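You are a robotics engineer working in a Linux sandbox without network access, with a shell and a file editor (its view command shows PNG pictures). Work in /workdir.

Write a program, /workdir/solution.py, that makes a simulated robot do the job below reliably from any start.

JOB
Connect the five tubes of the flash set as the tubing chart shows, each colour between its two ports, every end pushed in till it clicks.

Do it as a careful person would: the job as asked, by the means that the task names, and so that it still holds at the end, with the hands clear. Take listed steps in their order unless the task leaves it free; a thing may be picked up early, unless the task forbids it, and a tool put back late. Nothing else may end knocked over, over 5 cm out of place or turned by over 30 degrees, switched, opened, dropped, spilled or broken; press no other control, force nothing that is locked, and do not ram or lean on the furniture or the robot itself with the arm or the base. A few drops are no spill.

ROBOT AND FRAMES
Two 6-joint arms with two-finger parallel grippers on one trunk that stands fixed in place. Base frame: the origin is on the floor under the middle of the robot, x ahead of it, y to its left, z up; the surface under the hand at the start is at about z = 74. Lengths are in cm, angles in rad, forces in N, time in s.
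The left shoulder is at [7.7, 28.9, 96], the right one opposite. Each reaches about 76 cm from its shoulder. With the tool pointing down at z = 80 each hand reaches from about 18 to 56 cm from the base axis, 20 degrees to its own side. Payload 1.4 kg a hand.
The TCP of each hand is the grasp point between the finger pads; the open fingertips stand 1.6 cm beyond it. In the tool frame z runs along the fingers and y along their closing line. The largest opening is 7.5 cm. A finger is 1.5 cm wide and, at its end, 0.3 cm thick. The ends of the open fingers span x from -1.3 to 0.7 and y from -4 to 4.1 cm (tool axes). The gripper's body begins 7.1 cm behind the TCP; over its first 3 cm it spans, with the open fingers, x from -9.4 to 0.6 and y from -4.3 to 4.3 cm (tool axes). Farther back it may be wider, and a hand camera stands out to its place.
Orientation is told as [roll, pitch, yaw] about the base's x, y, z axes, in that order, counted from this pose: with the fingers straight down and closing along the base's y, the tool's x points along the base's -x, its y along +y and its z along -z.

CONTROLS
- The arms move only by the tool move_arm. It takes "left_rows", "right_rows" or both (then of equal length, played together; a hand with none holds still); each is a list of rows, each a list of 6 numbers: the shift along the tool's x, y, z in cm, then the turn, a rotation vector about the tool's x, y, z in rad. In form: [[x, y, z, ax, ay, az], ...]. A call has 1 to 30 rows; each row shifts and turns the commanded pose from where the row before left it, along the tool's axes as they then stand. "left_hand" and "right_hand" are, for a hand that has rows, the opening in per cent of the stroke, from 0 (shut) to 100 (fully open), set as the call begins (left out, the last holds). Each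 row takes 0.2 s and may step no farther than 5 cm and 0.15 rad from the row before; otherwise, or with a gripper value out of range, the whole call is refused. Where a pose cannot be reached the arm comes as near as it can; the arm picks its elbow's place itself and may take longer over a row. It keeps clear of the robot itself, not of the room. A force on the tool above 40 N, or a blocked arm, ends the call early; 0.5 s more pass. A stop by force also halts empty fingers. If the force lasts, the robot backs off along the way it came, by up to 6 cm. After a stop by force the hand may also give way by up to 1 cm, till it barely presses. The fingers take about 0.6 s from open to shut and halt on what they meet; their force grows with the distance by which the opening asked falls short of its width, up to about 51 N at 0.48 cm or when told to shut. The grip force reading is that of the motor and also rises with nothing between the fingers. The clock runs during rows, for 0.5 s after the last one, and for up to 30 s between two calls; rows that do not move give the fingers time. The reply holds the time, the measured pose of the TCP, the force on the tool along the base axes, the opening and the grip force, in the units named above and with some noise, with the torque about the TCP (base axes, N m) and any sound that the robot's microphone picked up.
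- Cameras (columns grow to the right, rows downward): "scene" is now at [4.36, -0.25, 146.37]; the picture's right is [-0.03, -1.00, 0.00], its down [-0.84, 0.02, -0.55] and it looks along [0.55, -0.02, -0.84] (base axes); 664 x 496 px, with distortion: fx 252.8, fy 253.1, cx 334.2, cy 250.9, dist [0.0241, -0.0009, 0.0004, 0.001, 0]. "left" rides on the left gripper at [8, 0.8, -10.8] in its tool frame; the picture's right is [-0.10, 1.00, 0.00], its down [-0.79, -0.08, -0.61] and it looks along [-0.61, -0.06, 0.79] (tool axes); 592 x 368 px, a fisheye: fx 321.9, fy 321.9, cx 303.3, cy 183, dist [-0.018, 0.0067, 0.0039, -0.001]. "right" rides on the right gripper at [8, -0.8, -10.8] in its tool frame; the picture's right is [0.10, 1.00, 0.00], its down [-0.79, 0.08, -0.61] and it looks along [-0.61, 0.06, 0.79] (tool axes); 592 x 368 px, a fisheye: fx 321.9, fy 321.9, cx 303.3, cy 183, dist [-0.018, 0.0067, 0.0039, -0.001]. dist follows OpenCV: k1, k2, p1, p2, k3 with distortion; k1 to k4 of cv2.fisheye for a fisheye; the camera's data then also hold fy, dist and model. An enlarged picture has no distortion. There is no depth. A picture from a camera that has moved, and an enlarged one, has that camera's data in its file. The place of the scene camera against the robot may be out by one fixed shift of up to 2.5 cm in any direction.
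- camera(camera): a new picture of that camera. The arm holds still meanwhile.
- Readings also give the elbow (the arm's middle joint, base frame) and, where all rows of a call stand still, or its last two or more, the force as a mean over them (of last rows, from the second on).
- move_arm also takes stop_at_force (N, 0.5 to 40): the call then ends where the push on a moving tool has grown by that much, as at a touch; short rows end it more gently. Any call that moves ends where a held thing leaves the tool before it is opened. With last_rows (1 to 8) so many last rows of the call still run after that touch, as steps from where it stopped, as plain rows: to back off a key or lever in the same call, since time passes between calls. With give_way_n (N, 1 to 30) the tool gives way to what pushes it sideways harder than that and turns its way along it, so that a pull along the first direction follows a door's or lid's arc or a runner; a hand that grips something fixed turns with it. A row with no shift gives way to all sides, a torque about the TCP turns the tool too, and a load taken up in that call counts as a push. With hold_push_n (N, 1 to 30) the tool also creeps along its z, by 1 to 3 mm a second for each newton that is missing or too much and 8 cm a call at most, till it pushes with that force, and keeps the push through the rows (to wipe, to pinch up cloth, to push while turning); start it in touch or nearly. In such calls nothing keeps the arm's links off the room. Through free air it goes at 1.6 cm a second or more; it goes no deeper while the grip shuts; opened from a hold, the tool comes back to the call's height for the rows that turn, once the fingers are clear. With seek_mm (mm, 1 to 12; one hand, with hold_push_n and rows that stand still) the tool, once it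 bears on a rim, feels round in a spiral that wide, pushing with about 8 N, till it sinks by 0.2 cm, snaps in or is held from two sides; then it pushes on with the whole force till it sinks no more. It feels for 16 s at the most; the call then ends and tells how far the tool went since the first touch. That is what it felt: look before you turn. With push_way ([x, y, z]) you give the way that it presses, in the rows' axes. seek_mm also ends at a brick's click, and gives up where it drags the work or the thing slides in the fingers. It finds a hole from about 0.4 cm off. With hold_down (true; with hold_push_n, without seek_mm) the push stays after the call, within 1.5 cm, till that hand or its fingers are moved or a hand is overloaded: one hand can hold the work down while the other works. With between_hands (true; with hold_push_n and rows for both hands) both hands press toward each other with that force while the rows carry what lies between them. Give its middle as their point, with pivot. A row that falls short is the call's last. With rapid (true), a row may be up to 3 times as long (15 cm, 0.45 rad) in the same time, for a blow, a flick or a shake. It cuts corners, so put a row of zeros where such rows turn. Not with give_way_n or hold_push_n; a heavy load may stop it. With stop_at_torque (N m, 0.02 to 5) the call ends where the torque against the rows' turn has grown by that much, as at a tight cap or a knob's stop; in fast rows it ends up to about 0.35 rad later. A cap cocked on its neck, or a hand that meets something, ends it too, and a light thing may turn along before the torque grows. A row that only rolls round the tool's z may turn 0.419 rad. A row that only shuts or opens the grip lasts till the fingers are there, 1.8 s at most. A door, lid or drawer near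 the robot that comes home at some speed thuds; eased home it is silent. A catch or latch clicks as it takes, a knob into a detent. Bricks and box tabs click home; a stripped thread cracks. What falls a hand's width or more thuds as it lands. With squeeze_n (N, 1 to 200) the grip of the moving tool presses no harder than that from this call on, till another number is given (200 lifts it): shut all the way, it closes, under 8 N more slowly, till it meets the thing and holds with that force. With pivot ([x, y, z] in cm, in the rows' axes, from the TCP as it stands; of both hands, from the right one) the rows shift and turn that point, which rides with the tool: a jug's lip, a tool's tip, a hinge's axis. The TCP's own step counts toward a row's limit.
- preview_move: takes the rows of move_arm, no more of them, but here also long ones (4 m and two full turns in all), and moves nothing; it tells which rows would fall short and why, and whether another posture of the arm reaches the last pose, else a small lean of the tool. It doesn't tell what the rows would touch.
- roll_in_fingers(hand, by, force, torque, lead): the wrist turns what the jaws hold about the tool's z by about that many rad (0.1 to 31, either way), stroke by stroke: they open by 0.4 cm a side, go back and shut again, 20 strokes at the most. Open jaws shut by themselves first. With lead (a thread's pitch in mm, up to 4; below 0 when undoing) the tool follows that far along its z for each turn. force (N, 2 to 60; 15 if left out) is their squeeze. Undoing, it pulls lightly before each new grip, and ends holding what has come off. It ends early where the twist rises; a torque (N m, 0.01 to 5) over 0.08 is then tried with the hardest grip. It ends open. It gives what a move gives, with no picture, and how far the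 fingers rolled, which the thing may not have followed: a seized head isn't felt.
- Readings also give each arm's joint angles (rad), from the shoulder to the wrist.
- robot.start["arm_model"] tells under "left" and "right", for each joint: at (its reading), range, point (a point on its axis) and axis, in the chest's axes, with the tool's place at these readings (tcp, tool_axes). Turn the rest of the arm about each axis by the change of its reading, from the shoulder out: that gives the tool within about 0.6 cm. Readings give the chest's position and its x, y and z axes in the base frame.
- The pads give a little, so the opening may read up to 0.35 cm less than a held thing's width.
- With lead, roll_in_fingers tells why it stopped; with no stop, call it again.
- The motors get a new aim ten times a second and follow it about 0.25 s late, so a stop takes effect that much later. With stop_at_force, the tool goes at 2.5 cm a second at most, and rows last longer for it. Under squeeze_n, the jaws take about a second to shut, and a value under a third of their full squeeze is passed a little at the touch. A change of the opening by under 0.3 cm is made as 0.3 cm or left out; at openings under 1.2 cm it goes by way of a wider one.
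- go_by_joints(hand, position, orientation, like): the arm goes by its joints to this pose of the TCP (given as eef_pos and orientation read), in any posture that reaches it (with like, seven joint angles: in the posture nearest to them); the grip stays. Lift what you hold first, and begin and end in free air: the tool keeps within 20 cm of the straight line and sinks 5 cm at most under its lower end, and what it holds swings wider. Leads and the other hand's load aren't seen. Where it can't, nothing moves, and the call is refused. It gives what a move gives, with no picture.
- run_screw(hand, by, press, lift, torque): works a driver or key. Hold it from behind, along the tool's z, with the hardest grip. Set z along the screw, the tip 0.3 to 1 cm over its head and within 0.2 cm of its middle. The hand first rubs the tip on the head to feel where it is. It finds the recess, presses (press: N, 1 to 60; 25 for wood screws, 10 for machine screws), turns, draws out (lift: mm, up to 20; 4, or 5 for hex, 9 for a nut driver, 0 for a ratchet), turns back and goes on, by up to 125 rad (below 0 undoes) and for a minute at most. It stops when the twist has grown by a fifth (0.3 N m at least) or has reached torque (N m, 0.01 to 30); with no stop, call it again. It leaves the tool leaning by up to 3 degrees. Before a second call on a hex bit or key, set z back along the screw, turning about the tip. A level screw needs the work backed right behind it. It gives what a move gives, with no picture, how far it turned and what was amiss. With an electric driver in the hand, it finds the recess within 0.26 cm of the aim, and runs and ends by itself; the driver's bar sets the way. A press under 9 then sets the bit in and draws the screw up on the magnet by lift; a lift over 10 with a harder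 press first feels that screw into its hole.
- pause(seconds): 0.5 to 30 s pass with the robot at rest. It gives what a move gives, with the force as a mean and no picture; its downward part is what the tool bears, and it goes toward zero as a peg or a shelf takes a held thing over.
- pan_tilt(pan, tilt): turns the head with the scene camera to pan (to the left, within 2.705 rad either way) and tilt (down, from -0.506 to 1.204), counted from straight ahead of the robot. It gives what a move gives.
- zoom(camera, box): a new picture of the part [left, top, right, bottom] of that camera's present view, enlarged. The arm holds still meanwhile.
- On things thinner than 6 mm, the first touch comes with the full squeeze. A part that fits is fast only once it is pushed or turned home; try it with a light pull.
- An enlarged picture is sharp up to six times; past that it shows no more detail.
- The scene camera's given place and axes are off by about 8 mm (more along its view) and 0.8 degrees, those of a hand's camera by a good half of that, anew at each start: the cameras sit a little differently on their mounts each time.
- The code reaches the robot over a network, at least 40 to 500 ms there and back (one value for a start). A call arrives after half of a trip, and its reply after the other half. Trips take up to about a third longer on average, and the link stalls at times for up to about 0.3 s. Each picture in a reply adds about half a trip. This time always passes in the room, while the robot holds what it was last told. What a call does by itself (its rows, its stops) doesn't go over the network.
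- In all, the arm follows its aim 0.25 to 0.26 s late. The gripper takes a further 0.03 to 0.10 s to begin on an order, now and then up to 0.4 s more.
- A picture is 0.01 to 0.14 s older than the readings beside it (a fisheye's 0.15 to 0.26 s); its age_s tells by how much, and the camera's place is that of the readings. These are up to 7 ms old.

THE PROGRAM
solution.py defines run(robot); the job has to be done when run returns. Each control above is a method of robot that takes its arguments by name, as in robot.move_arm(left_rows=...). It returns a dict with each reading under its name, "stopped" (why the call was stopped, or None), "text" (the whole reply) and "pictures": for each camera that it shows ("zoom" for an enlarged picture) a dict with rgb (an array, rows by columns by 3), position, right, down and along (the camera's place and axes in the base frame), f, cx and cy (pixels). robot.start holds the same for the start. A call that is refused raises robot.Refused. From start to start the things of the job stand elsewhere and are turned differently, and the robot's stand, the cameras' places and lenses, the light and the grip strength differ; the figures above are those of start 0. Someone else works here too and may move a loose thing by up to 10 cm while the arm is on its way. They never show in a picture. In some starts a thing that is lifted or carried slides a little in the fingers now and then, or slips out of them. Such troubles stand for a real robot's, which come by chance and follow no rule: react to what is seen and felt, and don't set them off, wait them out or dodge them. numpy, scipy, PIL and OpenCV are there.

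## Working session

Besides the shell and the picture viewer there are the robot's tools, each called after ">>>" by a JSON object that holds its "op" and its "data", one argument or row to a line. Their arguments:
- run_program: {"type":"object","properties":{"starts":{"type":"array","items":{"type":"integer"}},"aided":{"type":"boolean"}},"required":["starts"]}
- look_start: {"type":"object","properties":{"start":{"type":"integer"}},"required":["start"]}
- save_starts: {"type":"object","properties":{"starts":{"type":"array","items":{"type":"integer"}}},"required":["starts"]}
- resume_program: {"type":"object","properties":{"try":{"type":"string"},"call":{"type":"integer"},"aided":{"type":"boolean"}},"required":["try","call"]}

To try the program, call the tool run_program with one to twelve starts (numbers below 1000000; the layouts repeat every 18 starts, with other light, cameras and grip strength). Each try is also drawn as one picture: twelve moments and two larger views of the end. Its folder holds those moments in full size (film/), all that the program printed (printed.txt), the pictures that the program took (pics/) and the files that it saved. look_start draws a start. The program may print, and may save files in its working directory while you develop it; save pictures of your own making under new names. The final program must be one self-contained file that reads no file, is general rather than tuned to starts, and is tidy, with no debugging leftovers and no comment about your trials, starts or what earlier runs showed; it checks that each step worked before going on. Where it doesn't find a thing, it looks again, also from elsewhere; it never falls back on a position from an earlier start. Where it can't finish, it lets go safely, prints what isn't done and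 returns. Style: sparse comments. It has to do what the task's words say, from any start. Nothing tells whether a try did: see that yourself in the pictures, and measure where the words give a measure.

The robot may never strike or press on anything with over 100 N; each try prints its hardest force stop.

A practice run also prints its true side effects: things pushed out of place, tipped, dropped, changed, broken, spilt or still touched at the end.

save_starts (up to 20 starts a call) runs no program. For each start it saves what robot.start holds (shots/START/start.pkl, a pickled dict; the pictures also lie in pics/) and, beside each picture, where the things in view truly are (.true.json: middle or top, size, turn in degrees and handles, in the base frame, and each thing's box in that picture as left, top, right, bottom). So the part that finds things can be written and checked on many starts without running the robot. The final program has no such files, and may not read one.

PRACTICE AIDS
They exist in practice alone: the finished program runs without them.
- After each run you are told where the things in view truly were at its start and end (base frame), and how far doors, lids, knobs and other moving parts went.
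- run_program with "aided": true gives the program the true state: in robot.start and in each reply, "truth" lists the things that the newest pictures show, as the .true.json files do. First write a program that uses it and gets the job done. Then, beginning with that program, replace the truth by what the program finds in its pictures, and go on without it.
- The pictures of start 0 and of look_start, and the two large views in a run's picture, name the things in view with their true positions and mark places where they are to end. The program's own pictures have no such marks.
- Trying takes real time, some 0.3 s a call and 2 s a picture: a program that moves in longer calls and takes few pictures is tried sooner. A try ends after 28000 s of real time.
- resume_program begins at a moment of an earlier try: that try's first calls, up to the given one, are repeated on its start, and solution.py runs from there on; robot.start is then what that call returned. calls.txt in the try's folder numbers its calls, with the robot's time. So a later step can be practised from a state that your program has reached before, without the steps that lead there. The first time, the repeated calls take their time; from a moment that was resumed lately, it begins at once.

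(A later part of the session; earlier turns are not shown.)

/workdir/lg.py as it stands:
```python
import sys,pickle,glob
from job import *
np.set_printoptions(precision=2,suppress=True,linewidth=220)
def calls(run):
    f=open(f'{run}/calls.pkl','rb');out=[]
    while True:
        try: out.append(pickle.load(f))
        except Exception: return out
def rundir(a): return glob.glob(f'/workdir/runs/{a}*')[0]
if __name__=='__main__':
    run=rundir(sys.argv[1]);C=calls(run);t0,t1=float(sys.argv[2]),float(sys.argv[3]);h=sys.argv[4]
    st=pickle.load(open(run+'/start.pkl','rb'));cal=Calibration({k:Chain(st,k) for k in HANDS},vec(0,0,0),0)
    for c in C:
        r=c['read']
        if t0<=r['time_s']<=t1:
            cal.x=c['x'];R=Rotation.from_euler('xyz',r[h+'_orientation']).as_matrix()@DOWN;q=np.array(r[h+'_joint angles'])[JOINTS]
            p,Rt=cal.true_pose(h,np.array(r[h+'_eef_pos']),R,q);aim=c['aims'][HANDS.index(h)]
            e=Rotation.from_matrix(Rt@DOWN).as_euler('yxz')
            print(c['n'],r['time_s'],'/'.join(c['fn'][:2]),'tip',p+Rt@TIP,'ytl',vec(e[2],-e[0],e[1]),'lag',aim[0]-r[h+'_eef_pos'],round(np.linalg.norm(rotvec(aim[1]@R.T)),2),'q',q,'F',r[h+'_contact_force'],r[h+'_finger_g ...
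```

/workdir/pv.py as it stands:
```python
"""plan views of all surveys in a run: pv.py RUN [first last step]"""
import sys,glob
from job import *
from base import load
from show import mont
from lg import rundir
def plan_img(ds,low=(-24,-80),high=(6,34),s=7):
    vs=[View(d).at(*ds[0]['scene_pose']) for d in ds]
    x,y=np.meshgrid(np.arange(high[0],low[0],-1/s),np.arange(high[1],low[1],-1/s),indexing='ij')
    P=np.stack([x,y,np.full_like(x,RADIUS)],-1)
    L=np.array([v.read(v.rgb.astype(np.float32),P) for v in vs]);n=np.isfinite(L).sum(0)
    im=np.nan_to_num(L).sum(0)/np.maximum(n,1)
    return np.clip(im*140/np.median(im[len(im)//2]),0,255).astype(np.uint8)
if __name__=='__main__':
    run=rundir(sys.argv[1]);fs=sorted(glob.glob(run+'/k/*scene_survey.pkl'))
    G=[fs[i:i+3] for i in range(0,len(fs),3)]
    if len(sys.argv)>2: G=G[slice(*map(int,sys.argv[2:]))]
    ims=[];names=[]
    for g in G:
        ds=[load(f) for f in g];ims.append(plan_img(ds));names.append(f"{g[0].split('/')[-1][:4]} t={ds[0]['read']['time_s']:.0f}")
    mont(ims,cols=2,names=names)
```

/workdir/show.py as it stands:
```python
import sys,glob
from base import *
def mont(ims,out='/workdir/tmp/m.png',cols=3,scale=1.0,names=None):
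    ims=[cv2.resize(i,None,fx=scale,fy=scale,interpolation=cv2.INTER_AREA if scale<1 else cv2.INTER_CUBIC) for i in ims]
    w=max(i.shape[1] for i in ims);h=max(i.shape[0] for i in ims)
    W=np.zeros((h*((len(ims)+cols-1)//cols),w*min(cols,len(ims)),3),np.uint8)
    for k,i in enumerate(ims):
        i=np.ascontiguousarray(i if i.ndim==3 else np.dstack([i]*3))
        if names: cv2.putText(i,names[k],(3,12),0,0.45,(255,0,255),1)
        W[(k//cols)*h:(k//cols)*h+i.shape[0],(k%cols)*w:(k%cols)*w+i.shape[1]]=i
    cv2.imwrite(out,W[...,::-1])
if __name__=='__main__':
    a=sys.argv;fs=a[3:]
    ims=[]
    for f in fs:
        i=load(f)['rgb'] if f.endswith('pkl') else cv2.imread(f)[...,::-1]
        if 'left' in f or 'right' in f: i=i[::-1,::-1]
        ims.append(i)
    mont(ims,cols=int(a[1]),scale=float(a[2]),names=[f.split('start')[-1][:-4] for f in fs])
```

```bash
cd /workdir && cat runs/011_start0/printed.txt | cut -c1-260 | head -70; python pv.py 011_start0 0 12
```

```text
left 7 7 [-0.31  0.2   0.54] [47.46 26.61 73.84 -0.01]
right 7 7 [-0.72  0.01  0.59] [47.6  27.85 73.59  0.02]
loose red(-4.3,0.1,94|0.94) red(-2.5,-31.9,-86|0.92) blu(-13.6,-68.2,-91|0.97) blu(-12.9,-36.4,87|0.97) gre(-1.7,-19.0,-73|0.97) gre(-10.8,17.6,101|0.96) yel(-10.4,-30.5,129|0.95) yel(1.0,-67.2,-75|0.85) bla(-4.5,-50.8,-72|0.89) bla(-6.9,-11.0,92|0.89)
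 red:shif 3.6 blu:shif 3.4 gre:pull 6.0 yel:shif 2.7 bla:conn 0.3
[74] left shift red b0.3 [-4.23 -0.23  1.63  0.  ] [-11.11   2.51   1.37] seen -0.21,0.06,-0.00|0.97 down [-0.    0.05 -0.1 ] F8 gap 1.37
loose red(-10.8,3.8,107|0.95) red(-1.7,-26.9,-84|0.92) blu(-13.6,-68.2,-91|0.97) blu(-12.9,-36.4,87|0.97) gre(-10.8,17.6,101|0.96) gre(-1.9,-18.8,-64|0.95) yel(-10.4,-30.5,130|0.94) yel(1.0,-67.2,-75|0.85) bla(-4.5,-50.8,-72|0.90) bla(-6.9,-11.0,91|0.78)
 red:shif 4.4 blu:shif 3.5 gre:rake 6.2 yel:shif 2.7 bla:conn 0.3
[112] left shift red b3.3 [ -2.09 -23.61  -1.42   0.2 ] [-14.37 -23.93  -1.7 ] seen 0.10,0.02,0.00|0.81 down [-0.06  0.11  0.2 ] F5 gap 0.5
loose red(-14.8,-27.4,-112|0.97) red(-10.0,2.8,108|0.93) blu(-13.6,-68.2,-91|0.97) blu(-12.9,-36.4,87|0.97) gre(-2.4,-19.0,-59|0.97) gre(-10.7,17.3,99|0.96) yel(-10.4,-30.5,130|0.94) yel(1.0,-67.2,-75|0.84) bla(-4.5,-50.9,-73|0.89) bla(-9.7,-10.9,90|0.81)
 red:conn 2.0 blu:shif 3.5 gre:shif 4.8 yel:shif 3.2 bla:conn 0.3
[148] right shift green b3.3 [ -4.1  -16.13  -1.03   0.2 ] [ -9.66 -59.9   -1.61] seen 0.09,0.05,0.00|0.84 down [-0.02 -0.05  0.41] F4 gap 0.54
loose red(-6.1,-15.0,102|0.94) blu(-13.6,-68.2,-91|0.97) blu(-12.9,-36.4,87|0.96) gre(-9.8,-62.9,-92|0.96) gre(-3.6,-26.3,53|0.68) yel(-11.7,-33.8,160|0.92) yel(1.0,-67.2,-76|0.85) bla(-9.7,-11.0,96|0.91) bla(-4.5,-50.9,-72|0.89)
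 red:shif 5.9 blu:shif 3.3 gre:conn 1.5 yel:shif 4.3 bla:conn 0.3
[188] right connect green b0.3 [ -9.76 -62.57  -1.6    0.  ] COLUMN OUT seen -0.04,0.06,-0.01|0.96 down [ 0.04 -0.04  0.22] F4 gap 1.37
   held [ 0.11  0.04 -0.03] p -0.9 y -0.5|0.50 err [-0.   -0.02  0.01] room 0.8 push [0.07 0.2  0.37 0.54 0.66 0.74 0.99 1.47] ['snap'] [-13.  -1.  -2.]
loose red(-5.7,-14.1,102|0.95) blu(-13.6,-68.2,-91|0.97) blu(-12.9,-36.3,86|0.91) gre(-3.3,-25.6,42|0.72) yel(-11.7,-33.7,160|0.89) yel(1.0,-67.2,-76|0.85) bla(-9.7,-11.0,96|0.91) bla(-4.5,-50.9,-73|0.83)
 red:shif 6.0 blu:shif 4.5 gre:pull 6.4 yel:shif 4.4 bla:shif 5.6
[248] right shift black b3.3 [ -5.5  -47.72   1.92   0.  ] [ -8.59 -57.9    1.58] seen 0.28,0.10,0.00|0.86 down [-0.12 -0.01  0.18] F6 gap 0.22
  (COLUMN OUT 0.55)loose red(-0.7,-17.6,86|0.82) blu(-12.9,-36.4,88|0.97) blu(-13.6,-68.3,-91|0.96) gre(-5.9,-30.0,55|0.94) yel(-11.8,-33.9,157|0.86) yel(1.0,-67.4,-76|0.84) bla(-8.9,-19.1,91|0.92) bla(-6.9,-59.5,-82|0.89)
 red:rake 6.8 blu:shif 3.3 gre:conn 3.8 yel:shif 3.7 bla:conn 0.3
[285] right connect green b0.3 [ -6.07 -30.27   0.96   0.  ] DETECTOR IN seen -0.19,0.02,-0.07|0.92 down [0.08 0.1  0.51] F5 gap 1.37
   held [-0.13  0.05 -0.3 ] p 7.8 y -0.8|0.52 err [ 0.03 -0.06 -0.04] room 1.0 push [0.21 0.42 0.64 0.8  0.9  1.   1.41] ['snap'] [-12.  -0.  -6.]
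  (COLUMN OUT 0.63)loose red(-0.8,-17.0,84|0.80) blu(-12.9,-36.4,88|0.97) blu(-13.6,-68.3,-91|0.96) yel(-11.7,-33.9,157|0.88) yel(1.0,-67.3,-77|0.85) bla(-8.9,-19.1,91|0.92) bla(-6.9,-59.5,-82|0.90)
 red:rake 6.6 blu:shif 3.3 yel:shif 3.6 bla:conn 0.3
[340] left rake red b5.3 [ -0.45 -22.23  -1.57   0.4 ] [ -6.5  -22.23  -1.57] down [-0.02  0.    0.15] [-2.22  0.96  4.81]
  (COLUMN OUT 0.63)loose red(-11.5,-23.9,2|0.95) blu(-12.9,-36.4,88|0.97) blu(-13.6,-68.3,-91|0.96) yel(-11.9,-33.5,150|0.92) yel(1.0,-67.3,-77|0.85) bla(-14.3,-20.2,105|0.92) bla(-6.9,-59.5,-81|0.89)
 red:conn 1.0 blu:shif 3.2 yel:shif 3.1 bla:conn 1.1
[370] left connect red b0.3 [-11.79 -23.9    0.04   0.  ] SOLVENTS A seen 0.26,-0.05,-0.00|0.93 down [-0.04  0.07  0.29] F5 gap 1.22
   held [-0.45 -0.01  0.15] p 3.0 y 0.6|0.41 err [-0.04 -0.09  0.01] room 0.5 push [-0.06  0.04  0.19] [] [-5.  0. -3.]
   held [-0.41 -0.01  0.13] p 2.9 y 0.3|0.39 err [-0.05  0.01 -0.01] room 0.6 push [-0.06  0.06  0.11] [] [-6.  0. -4.]
   held [-0.39 -0.01  0.13] p 2.9 y 0.6|0.40 err [-0.04  0.01 -0.03] room 0.6 push [0.04 0.14 0.2 ] [] [-16.   1.   9.]
   held [-0.37 -0.02  0.12] p 2.8 y 0.3|0.42 err [-0.02 -0.03 -0.02] room 0.6 push [0.03 0.13 0.29] [] [-6. -1. -4.]
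   held [-0.39 -0.01  0.13] p 2.7 y 0.4|0.40 err [-0.08 -0.08 -0.03] room 0.5 push [0.06 0.19 0.33 0.5  0.68 0.77 0.87 1.27] ['snap'] [-27.  -0.  14.]
  (COLUMN OUT 0.63)loose blu(-12.9,-36.4,88|0.97) blu(-13.6,-68.3,-91|0.96) yel(-11.9,-33.4,149|0.90) yel(1.0,-67.3,-77|0.85) bla(-14.4,-20.3,107|0.93) bla(-6.9,-59.5,-82|0.90)
 blu:shif 3.2 yel:shif 2.8 bla:conn 0.3
[488] left shift blue b0.3 [-12.91 -36.73  -1.6    0.  ] [ -7.47 -15.45  -2.16] seen -0.15,-0.29,0.01|0.93 down [-0.07 -0.06  0.24] F3 gap 1.37
  (COLUMN OUT 0.65)loose red(-0.8,0.8,-171|0.61) blu(-14.0,-45.5,-91|0.97) blu(-7.3,-14.8,61|0.97) yel(-11.8,-33.5,149|0.90) yel(1.0,-67.3,-77|0.85) bla(-14.4,-20.3,107|0.93) bla(-6.9,-59.5,-81|0.89)
 blu:conn 0.5 yel:shif 2.7 bla:conn 1.2
[529] left connect blue b0.3 [ -7.46 -15.09   1.06   0.  ] SOLVENTS B seen -0.06,0.09,0.02|0.96 down [0.05 0.09 0.08] F7 gap 1.37
   held [-0.27 -0.01 -0.04] p -0.8 y -0.5|0.45 err [ 0.03 -0.01  0.  ] room 0.6 push [0.08 0.22 0.35 0.55 0.7  0.86 0.95 1.38] ['snap'] [-21.   1.   9.]
  (COLUMN OUT 0.64)loose blu(-16.7,-29.4,-96|0.97) yel(-11.9,-33.5,149|0.91) yel(1.0,-67.3,-77|0.85) bla(-14.3,-20.2,105|0.94) bla(-6.9,-59.5,-81|0.89)
 blu:conn 0.5 yel:shif 2.4 bla:conn 0.3
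[589] left connect blue b0.3 [-16.65 -29.11  -1.67   0.  ] PUMP B seen -0.07,-0.32,-0.03|0.97 down [-0.04 -0.    0.36] F4 gap 1.37
   held [-0.11 -0.   -0.07] p -0.7 y -0.6|0.42 err [-0.01 -0.07 -0.07] room 0.7 push [0.03 0.18 0.42 0.66 0.8  0.95 1.37] ['snap'] [-12.  -3.  -7.]
  (COLUMN OUT 0.65)loose yel(-11.9,-33.5,149|0.91) yel(1.0,-67.4,-77|0.85) bla(-13.8,-20.0,107|0.93) bla(-6.9,-59.5,-81|0.89)
 yel:shif 2.4 bla:conn 0.3
[645] right connect black b0.3 [ -6.94 -59.17  -1.42   0.  ] COLLECT IN seen -0.08,-0.05,-0.04|0.74 down [ 0.03 -0.04  0.19] F6 gap 1.37
   held [ 0.03  0.05 -0.18] p -9.5 y 0.1|0.47 err [-0.01 -0.    0.02] room 0.5
  HALTED the plug sits askew in the fingers
  (COLUMN OUT 0.62)loose yel(-12.9,-33.2,140|0.93) yel(1.0,-67.3,-77|0.85) bla(-5.8,-58.6,-27|0.95) bla(-12.7,-22.2,96|0.94)
 yel:shif 3.5 bla:conn 3.1
[684] left shift yellow b-0.4 [-13.21 -32.9   -0.69   0.  ] [-14.96 -30.83  -1.16] seen -0.05,-0.17,-0.01|0.94 down [-0.08  0.06  0.24] F5 gap 1.37
loose yel(-14.8,-30.9,114|0.96) yel(1.0,-66.9,-71|0.87) bla(-5.8,-58.8,-27|0.96) bla(-12.7,-22.0,94|0.93)
 yel:conn 1.5 bla:conn 3.1
[718] right connect yellow b0.3 [-14.68 -31.13   1.99   0.  ] PUMP OUT seen -0.10,0.18,0.00|0.97 down [-0.07  0.01  0.28] F6 gap 1.37
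   held [-0.04  0.04 -0.07] p 1.3 y 0.5|0.55 err [ 0.06 -0.1  -0.06] room 0.9 push [0.26 0.55 0.75 0.96 1.1  1.54] ['snap'] [-13.  -1.  -6.]
loose yel(-5.3,-55.7,-64|0.91) bla(-5.8,-58.8,-28|0.95) bla(-12.7,-22.0,93|0.94)
 yel:conn 0.5 bla:conn 3.3
[774] right connect yellow b0.3 [ -5.39 -55.39  -1.11   0.  ] COLUMN IN seen -0.12,-0.01,-0.02|0.94 down [-0.05  0.05  0.2 ] F6 gap 1.37
   held [ 0.07  0.04 -0.1 ] p 0.5 y 0.2|0.55 err [ 0.01 -0.04 -0.06] room 0.9 push [0.09 0.21 0.34] [] [-5. -1. -5.]
   held [ 0.06  0.04 -0.09] p 0.5 y 0.0|0.56 err [ 0.03 -0.07 -0.08] room 0.9 push [0.14 0.28 0.37] [] [-7.  1. -2.]
   held [ 0.05  0.04 -0.09] p 0.7 y -0.1|0.56 err [ 0.01 -0.09 -0.07] room 0.9 push [0.09 0.28 0.49 0.64 0.76 0.84 0.91 1.38] ['snap'] [-17.  -1.   3.]
loose bla(-5.7,-58.7,-35|0.96) bla(-12.8,-21.7,77|0.93)
 bla:conn 3.6
[861] right connect black b0.3 [-12.83 -22.     1.34   0.  ] DETECTOR OUT seen 0.07,0.03,0.02|0.97 down [-0.04  0.03  0.32] F6 gap 1.37
   held [-0.04  0.04 -0.03] p -0.5 y 0.3|0.50 err [ 0.    0.   -0.08] room 0.7 push [0.2  0.42 0.61 0.76 0.9  1.02 1.43] ['snap'] [-10.   1. -11.]
loose bla(-5.6,-59.7,-17|0.96)
 bla:conn 3.1
[919] right connect black b0.3 [ -5.85 -59.57  -0.29   0.  ] COLLECT IN seen -0.13,-0.11,0.03|0.86 down [-0.04  0.02  0.16] F14 gap 1.37
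   held [ 0.15  0.04 -0.08] p 0.9 y -0.0|0.52 err [-0.    0.05 -0.01] room 1.0 push [0.1  0.3  0.45 0.55 0.72 0.92 1.02 1.45] ['snap'] [-22.  -0.   8.]
```

View /workdir/tmp/m.png

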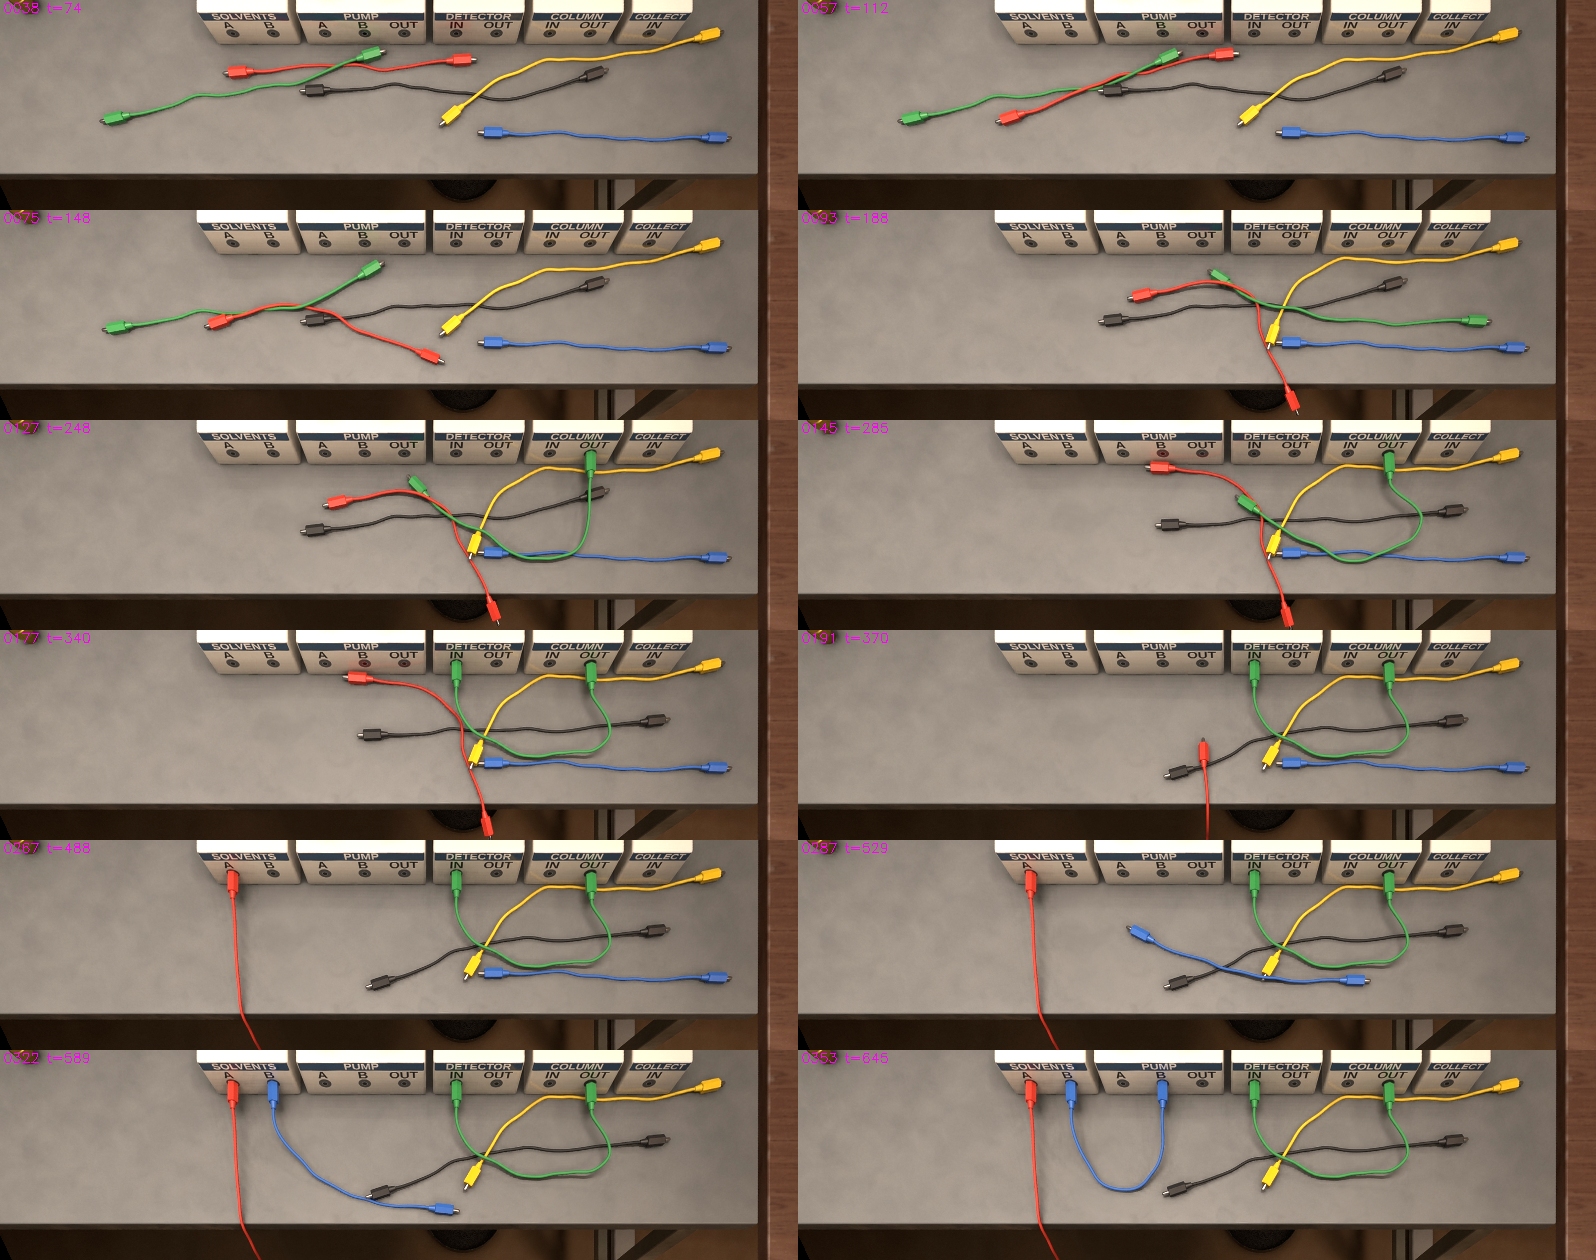

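```bash
cd /workdir && cat runs/011_start2/printed.txt | cut -c1-230 | grep -v '^ [a-z][a-z][a-z]:' | grep -v '^loose' | head -90; python pv.py 011_start2 0 14
```

```text
left 7 7 [0.29 0.12 0.4 ] [47.23 26.82 73.6   0.  ]
right 7 7 [0.11 0.02 0.43] [47.27 27.04 73.64  0.01]
[82] left connect red b0.3 [ -8.91 -14.71  -1.59   0.  ] PUMP A seen 0.06,-0.09,-0.00|0.97 down [-0.04 -0.02  0.15] F6 gap 1.33
   held [ 0.18 -0.01 -0.05] p -1.3 y -1.0|0.46 err [ 0.05  0.05 -0.05] room 0.9 push [0.2  0.44 0.65 0.81 0.94 1.06 1.54] ['snap'] [-15.  -0.  -2.]
[143] left connect red b0.3 [-10.7   11.54   1.3    0.  ] SOLVENTS A seen -0.24,0.18,0.00|0.97 down [-0.06 -0.02  0.26] F5 gap 1.33
   held [-0.16 -0.02 -0.07] p -1.1 y -0.8|0.47 err [-0.01  0.02  0.01] room 0.6 push [0.02 0.29 0.48 0.65 0.75 0.88 0.97 1.38] ['snap'] [-24.   1.  12.]
[205] left rake blue b3.3 [ -0.79 -31.64  -1.57   0.4 ] [ -6.5  -31.64  -1.57] down [-0.01 -0.08  0.51] [-2.4   2.03  3.59]
[239] left shift yellow b4.3 [ -3.42 -23.61  -1.99   0.2 ] [ -9.89 -23.27  -1.32] seen 0.18,-0.08,0.00|0.86 down [0.02 0.08 0.36] F4 gap 0.19
[276] left shift blue b0.3 [ -5.88 -28.43  -1.62   0.  ] [-9.68  8.6  -1.52] seen -0.03,-0.26,0.01|0.92 down [0.02 0.07 0.16] F7 gap 1.37
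  (PUMP A 0.64)loose blu(-10.6,-22.8,-86|0.97) blu(-10.1,9.3,85|0.94) gre(-15.7,-20.0,-93|0.97) gre(-13.4,17.7,84|0.96) yel(-2.7,-44.9,-82|0.86) yel(-12.3,-7.0,125|0.83) bla(-11.1,-0.1,91|0.83) bla(-10.5,-13.0,-88|0.83)
[320] right shift yellow b0.3 [ -2.72 -44.6   -1.44   0.2 ] [ -9.84 -54.83  -1.09] seen -0.13,0.06,-0.01|0.97 down [0.02 0.02 0.36] F5 gap 1.22
  (PUMP A 0.65)loose blu(-11.7,-23.2,-94|0.94) blu(-10.1,8.9,85|0.94) gre(-15.7,-20.0,-93|0.97) gre(-13.4,17.7,84|0.96) yel(-9.4,-55.2,-73|0.95) yel(-12.3,-16.4,108|0.90) bla(-11.4,-0.5,89|0.89) bla(-10.6,-13.4,-87|0.83)
[358] left connect blue b0.3 [-10.12   8.61   1.48   0.  ] SOLVENTS B seen -0.32,0.41,-0.02|0.96 down [-0.09  0.07  0.21] F9 gap 1.33
   held [-0.5  -0.01  0.37] p 2.3 y -0.5|0.45 err [ 0.   -0.01 -0.05] room 0.4
  HALTED stopped in row 3 (left hand): the force on the tool passed its limit at 48 N (the readings
  (PUMP A 0.69)loose blu(-12.0,-27.0,-91|0.97) blu(-5.2,-2.6,1|0.96) gre(-15.7,-19.9,-88|0.97) gre(-13.4,17.7,83|0.95) yel(-9.5,-55.1,-80|0.93) yel(-13.6,-16.2,103|0.82) bla(-11.6,-16.4,-59|0.93) bla(3.2,15.0,37|0.93)
[423] right connect yellow b0.3 [ -9.54 -54.78  -1.39   0.  ] COLUMN IN seen -0.15,-0.08,-0.03|0.97 down [ 0.09 -0.11  0.15] F9 gap 1.37
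   held [-0.08  0.02 -0.09] p 0.6 y 0.4|0.50 err [ 0.01  0.02 -0.05] room 0.7 push [0.   0.19 0.35 0.51 0.68 0.83 0.94 1.37] ['snap'] [-21.  -1.   8.]
  (PUMP A 0.68)loose blu(-12.1,-27.0,-91|0.97) blu(-5.2,-2.6,0|0.96) gre(-15.7,-19.9,-88|0.97) gre(-13.4,17.7,83|0.95) yel(-13.9,-15.2,109|0.87) bla(3.2,15.1,37|0.93) bla(-11.6,-16.4,-59|0.91)
[492] right connect yellow b0.3 [-13.78 -15.5    1.91   0.  ] PUMP OUT seen -0.10,0.23,0.01|0.96 down [-0.06  0.27  0.18] F6 gap 1.18
   held [-0.64 -0.01  0.78] p 2.2 y 0.0|0.18
   held [-0.69 -0.02  0.79] p 2.2 y -0.0|0.18
   held [ 0.08  0.03 -0.61] p 4.1 y 1.8|0.25 err [ 0.04 -0.04 -0.04] room 0.8 push [-0.09  0.03  0.14] [] [-8.  1.  0.]
   held [2.48 0.11 0.16] p -16.4 y 2.2|0.21
   held [1.18 0.07 0.39] p -12.4 y -2.7|0.20
   held [-0.4  -0.09 -0.39] p 0.5 y -2.1|0.23 err [ 0.04 -0.07 -0.1 ] room 0.8 push [-0.09  0.    0.12] [] [-9. -2. -1.]
   held [0.24 0.06 0.77] p -8.5 y 1.3|0.17
   held [0.25 0.07 0.77] p -8.4 y 1.3|0.17
   held [-0.09  0.   -0.57] p 4.8 y 1.0|0.26 err [ 0.04 -0.06 -0.1 ] room 0.8 push [-0.09  0.01  0.12] [] [-9. -2. -1.]
   held [-0.74 -0.06  1.13] p -10.3 y -1.5|0.19
   held [-0.78 -0.06  1.13] p -10.1 y -1.4|0.19
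   held [ 0.08  0.01 -0.62] p 4.1 y 0.4|0.26 err [ 0.07 -0.12 -0.08] room 0.8 push [-0.06  0.07  0.17] [] [-11.  -2.  -0.]
   held [0.84 0.07 0.65] p -10.2 y -1.8|0.17
   held [ 3.38  0.16 -0.39] p 0.4 y -1.3|0.18
   held [ 0.19  0.03 -0.65] p 3.6 y 0.4|0.25 err [ 0.03 -0.05 -0.05] room 0.8 push [-0.07  0.04  0.2 ] [] [-8.  1. -1.]
  HALTED the yellow plug did not click into PUMP OUT
[636] left connect yellow b0.3 [ -7.03 -20.78   0.53   0.  ] PUMP OUT seen 0.02,0.15,-0.01|0.96 down [-0.    0.05  0.29] F4 gap 1.33
   held [-0.19 -0.02 -0.02] p 5.7 y -0.1|0.50 err [-0.02 -0.06 -0.09] room 0.8 push [0.17 0.27 0.4 ] [] [-5. -2. -4.]
   held [-0.23 -0.01 -0.02] p 6.9 y -0.5|0.48 err [ 0.06  0.09 -0.14] room 0.9 push [0.12 0.21 0.26] [] [-6. -1. -1.]
   held [-0.2  -0.01 -0.02] p 6.6 y -0.5|0.48 err [ 0.04  0.06 -0.14] room 0.9 push [0.19 0.38 0.57 0.76 0.89 1.01 1.09 1.48] ['snap'] [-20.  -0.   4.]
[740] left pull blue b3.3 [-8.37 -2.61  0.15  0.  ] [-12.47  -3.06   0.15] seen -0.02,0.10,0.00|0.85 down [ 0.03 -0.    0.19] F6 gap 0.61
[774] left shift blue b0.3 [-9.04 -2.22  0.18  0.  ] [-8.72  6.77  0.45] seen -0.10,0.13,-0.01|0.97 down [0.04 0.05 0.21] F8 gap 1.37
[810] left connect blue b0.3 [-13.07 -20.43  -1.46   0.  ] PUMP B seen 0.07,-0.22,-0.03|0.97 down [-0.17 -0.02  0.25] F13 gap 1.33
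   held [-0.   -0.01 -0.1 ] p 0.5 y -0.3|0.45 err [ 0.01 -0.   -0.09] room 0.8 push [0.19 0.29 0.39] [] [-6.  0. -3.]
   held [ 0.01 -0.01 -0.11] p 0.5 y -0.3|0.43 err [ 0.06  0.12 -0.11] room 0.9 push [0.23 0.33 0.39] [] [-9.  1. -0.]
   held [ 0.   -0.01 -0.11] p 0.5 y -0.4|0.44 err [ 0.04  0.06 -0.12] room 0.8 push [0.22 0.41 0.55 0.72 0.91 1.06 1.13 1.59] ['snap'] [-19.  -0.   4.]
[911] left connect blue b0.3 [-9.69  3.43  0.77  0.  ] SOLVENTS B seen -0.08,0.16,0.00|0.97 down [-0.03  0.07  0.26] F10 gap 1.33
   held [-0.02 -0.   -0.06] p 0.3 y -0.4|0.46 err [ 0.   -0.03 -0.07] room 0.8 push [0.13 0.22 0.36] [] [-4.  1. -7.]
   held [-0.02 -0.01 -0.06] p 1.4 y -0.2|0.45 err [-0.    0.03 -0.12] room 0.9 push [0.08 0.15 0.27] [] [-6. -0. -3.]
   held [-0.   -0.   -0.06] p 1.5 y -0.2|0.45 err [ 0.01  0.03 -0.1 ] room 0.9 push [0.15 0.24 0.32] [] [-5.  1. -4.]
   held [-0.02 -0.01 -0.05] p 1.4 y -0.2|0.44 err [ 0.02  0.06 -0.12] room 0.9 push [0.19 0.3  0.36] [] [-6.  0. -5.]
   held [ 0.03 -0.01 -0.07] p 1.6 y -0.2|0.44 err [-0.    0.04 -0.12] room 0.9 push [0.25 0.33 0.4 ] [] [-7.  0. -3.]
  HALTED the blue plug did not click into SOLVENTS B
[1039] left connect blue b0.3 [-5.75 -5.72 -0.23  0.  ] SOLVENTS B seen -0.11,-0.06,0.13|0.87 down [-0.03  0.07  0.22] F7 gap 1.37
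   held [-0.04 -0.01  0.23] p 15.3 y -1.0|0.46 err [-0.02 -0.07 -0.04] room 0.9 push [0.06 0.19 0.4  0.57 0.72 0.84 0.91 1.41] ['snap'] [-20.   1.   5.]
[1099] right shift green b0.3 [-15.77 -19.61   1.63   0.  ] [ -9.72 -60.8    1.65] seen -0.01,0.19,-0.04|0.93 down [-0.03 -0.    0.31] F4 gap 1.33
[1140] right connect green b0.3 [ -9.65 -60.91  -1.41   0.  ] COLUMN OUT seen -0.14,-0.21,-0.01|0.96 down [-0.11 -0.07  0.2 ] F7 gap 1.37
   held [-0.11  0.03 -0.08] p -0.0 y -0.2|0.52 err [ 0.01  0.07 -0.02] room 0.7 push [0.02 0.23 0.38 0.57 0.74 0.85 1.3 ] ['snap'] [ -9.   1. -10.]
[1206] right connect green b0.3 [-15.6  -21.84   1.27   0.  ] DETECTOR IN seen 0.07,0.21,0.02|0.97 down [-0.12  0.05  0.3 ] F10 gap 1.33
   held [-0.08  0.02 -0.07] p 0.5 y 0.4|0.49 err [-0.03  0.09 -0.05] room 0.7 push [0.09 0.29 0.51 0.71 0.87 0.98 1.38] ['snap'] [ -9.   4. -10.]
[1270] left pull black b-0.4 [-7.23 -8.74 -1.17  0.  ] [ -8.33 -11.51  -1.17] seen -0.43,-0.53,-0.06|0.46
  HALTED the black tube is not where it was
[1286] left pull black b6.3 [ -5.32 -15.1   -1.38   0.  ] [ -8.92 -18.05  -1.38] seen -0.59,-0.12,0.00|0.99 down [-0.01  0.04  0.15] F6 gap 0.19
[1324] right shift black b3.3 [ -7.66 -26.66   0.39   0.  ] [ -9.56 -61.8    1.53] seen 0.00,-0.00,0.00|0.92 down [ 0.   -0.05  0.12] F3 gap 0.19
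  (SOLVENTS A 0.65)  (PUMP A 0.66)loose bla(-9.3,-65.0,-86|0.90) bla(-9.3,-25.9,72|0.82)
[1366] right connect black b0.3 [ -9.29 -64.72  -1.49   0.  ] COLLECT IN seen -0.13,0.01,-0.04|0.65 down [ 0.02 -0.08  0.2 ] F7 gap 1.33
   held [ 0.08  0.03 -0.07] p -1.6 y -0.1|0.45 err [-0.01  0.07 -0.  ] room 0.7 push [0.08 0.2  0.38 0.63 0.79 0.93 1.19 1.41] ['snap'] [-24.   0.  12.]
  (SOLVENTS A 0.66)  (PUMP A 0.66)loose bla(-14.8,-39.8,87|0.81)
[1430] right connect black b0.7 [-14.89 -40.51   1.51   0.  ] DETECTOR OUT seen 0.54,0.85,-0.09|0.63 down [-0.06  0.13  0.3 ] F9 gap 0.3
  HALTED the fingers did not close on the black tube
  (SOLVENTS A 0.65)  (PUMP A 0.66)  (COLUMN IN 0.69)loose bla(-9.7,-26.4,64|0.78)
[1465] right shift black b0.3 [ -9.8  -26.68   1.12   0.  ] [ -7.49 -37.19   0.3 ] seen 0.06,0.03,0.00|0.78 down [ 0.06 -0.03  0.2 ] F5 gap 1.37
  (SOLVENTS A 0.66)  (PUMP A 0.67)  (PUMP OUT 0.00)loose yel(-2.5,-27.3,14|0.96) bla(-7.3,-36.3,26|0.93)
[1503] right connect black b0.3 [ -7.55 -36.45   0.46   0.  ] DETECTOR OUT seen -0.01,-0.05,0.02|0.91 down [-0.03  0.    0.25] F7 gap 1.33
   held [ 0.1   0.01 -0.03] p -1.6 y -0.2|0.43 err [ 0.01 -0.02 -0.05] room 0.7 push [0.05 0.23 0.43 0.55 0.75 0.94 1.39] ['snap'] [-13.  -0.  -8.]
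  (SOLVENTS A 0.65)  (PUMP A 0.66)loose yel(-2.5,-27.3,15|0.96)
[1563] left pull yellow b5.3 [ -7.13 -29.64   0.8    0.  ] [-11.58 -31.8    0.8 ] seen -0.14,0.14,0.00|0.88 down [0.07 0.01 0.14] F6 gap 0.15
  HALTED the fingers did not close on the yellow tube
open ports: {'PUMP OUT'}
```

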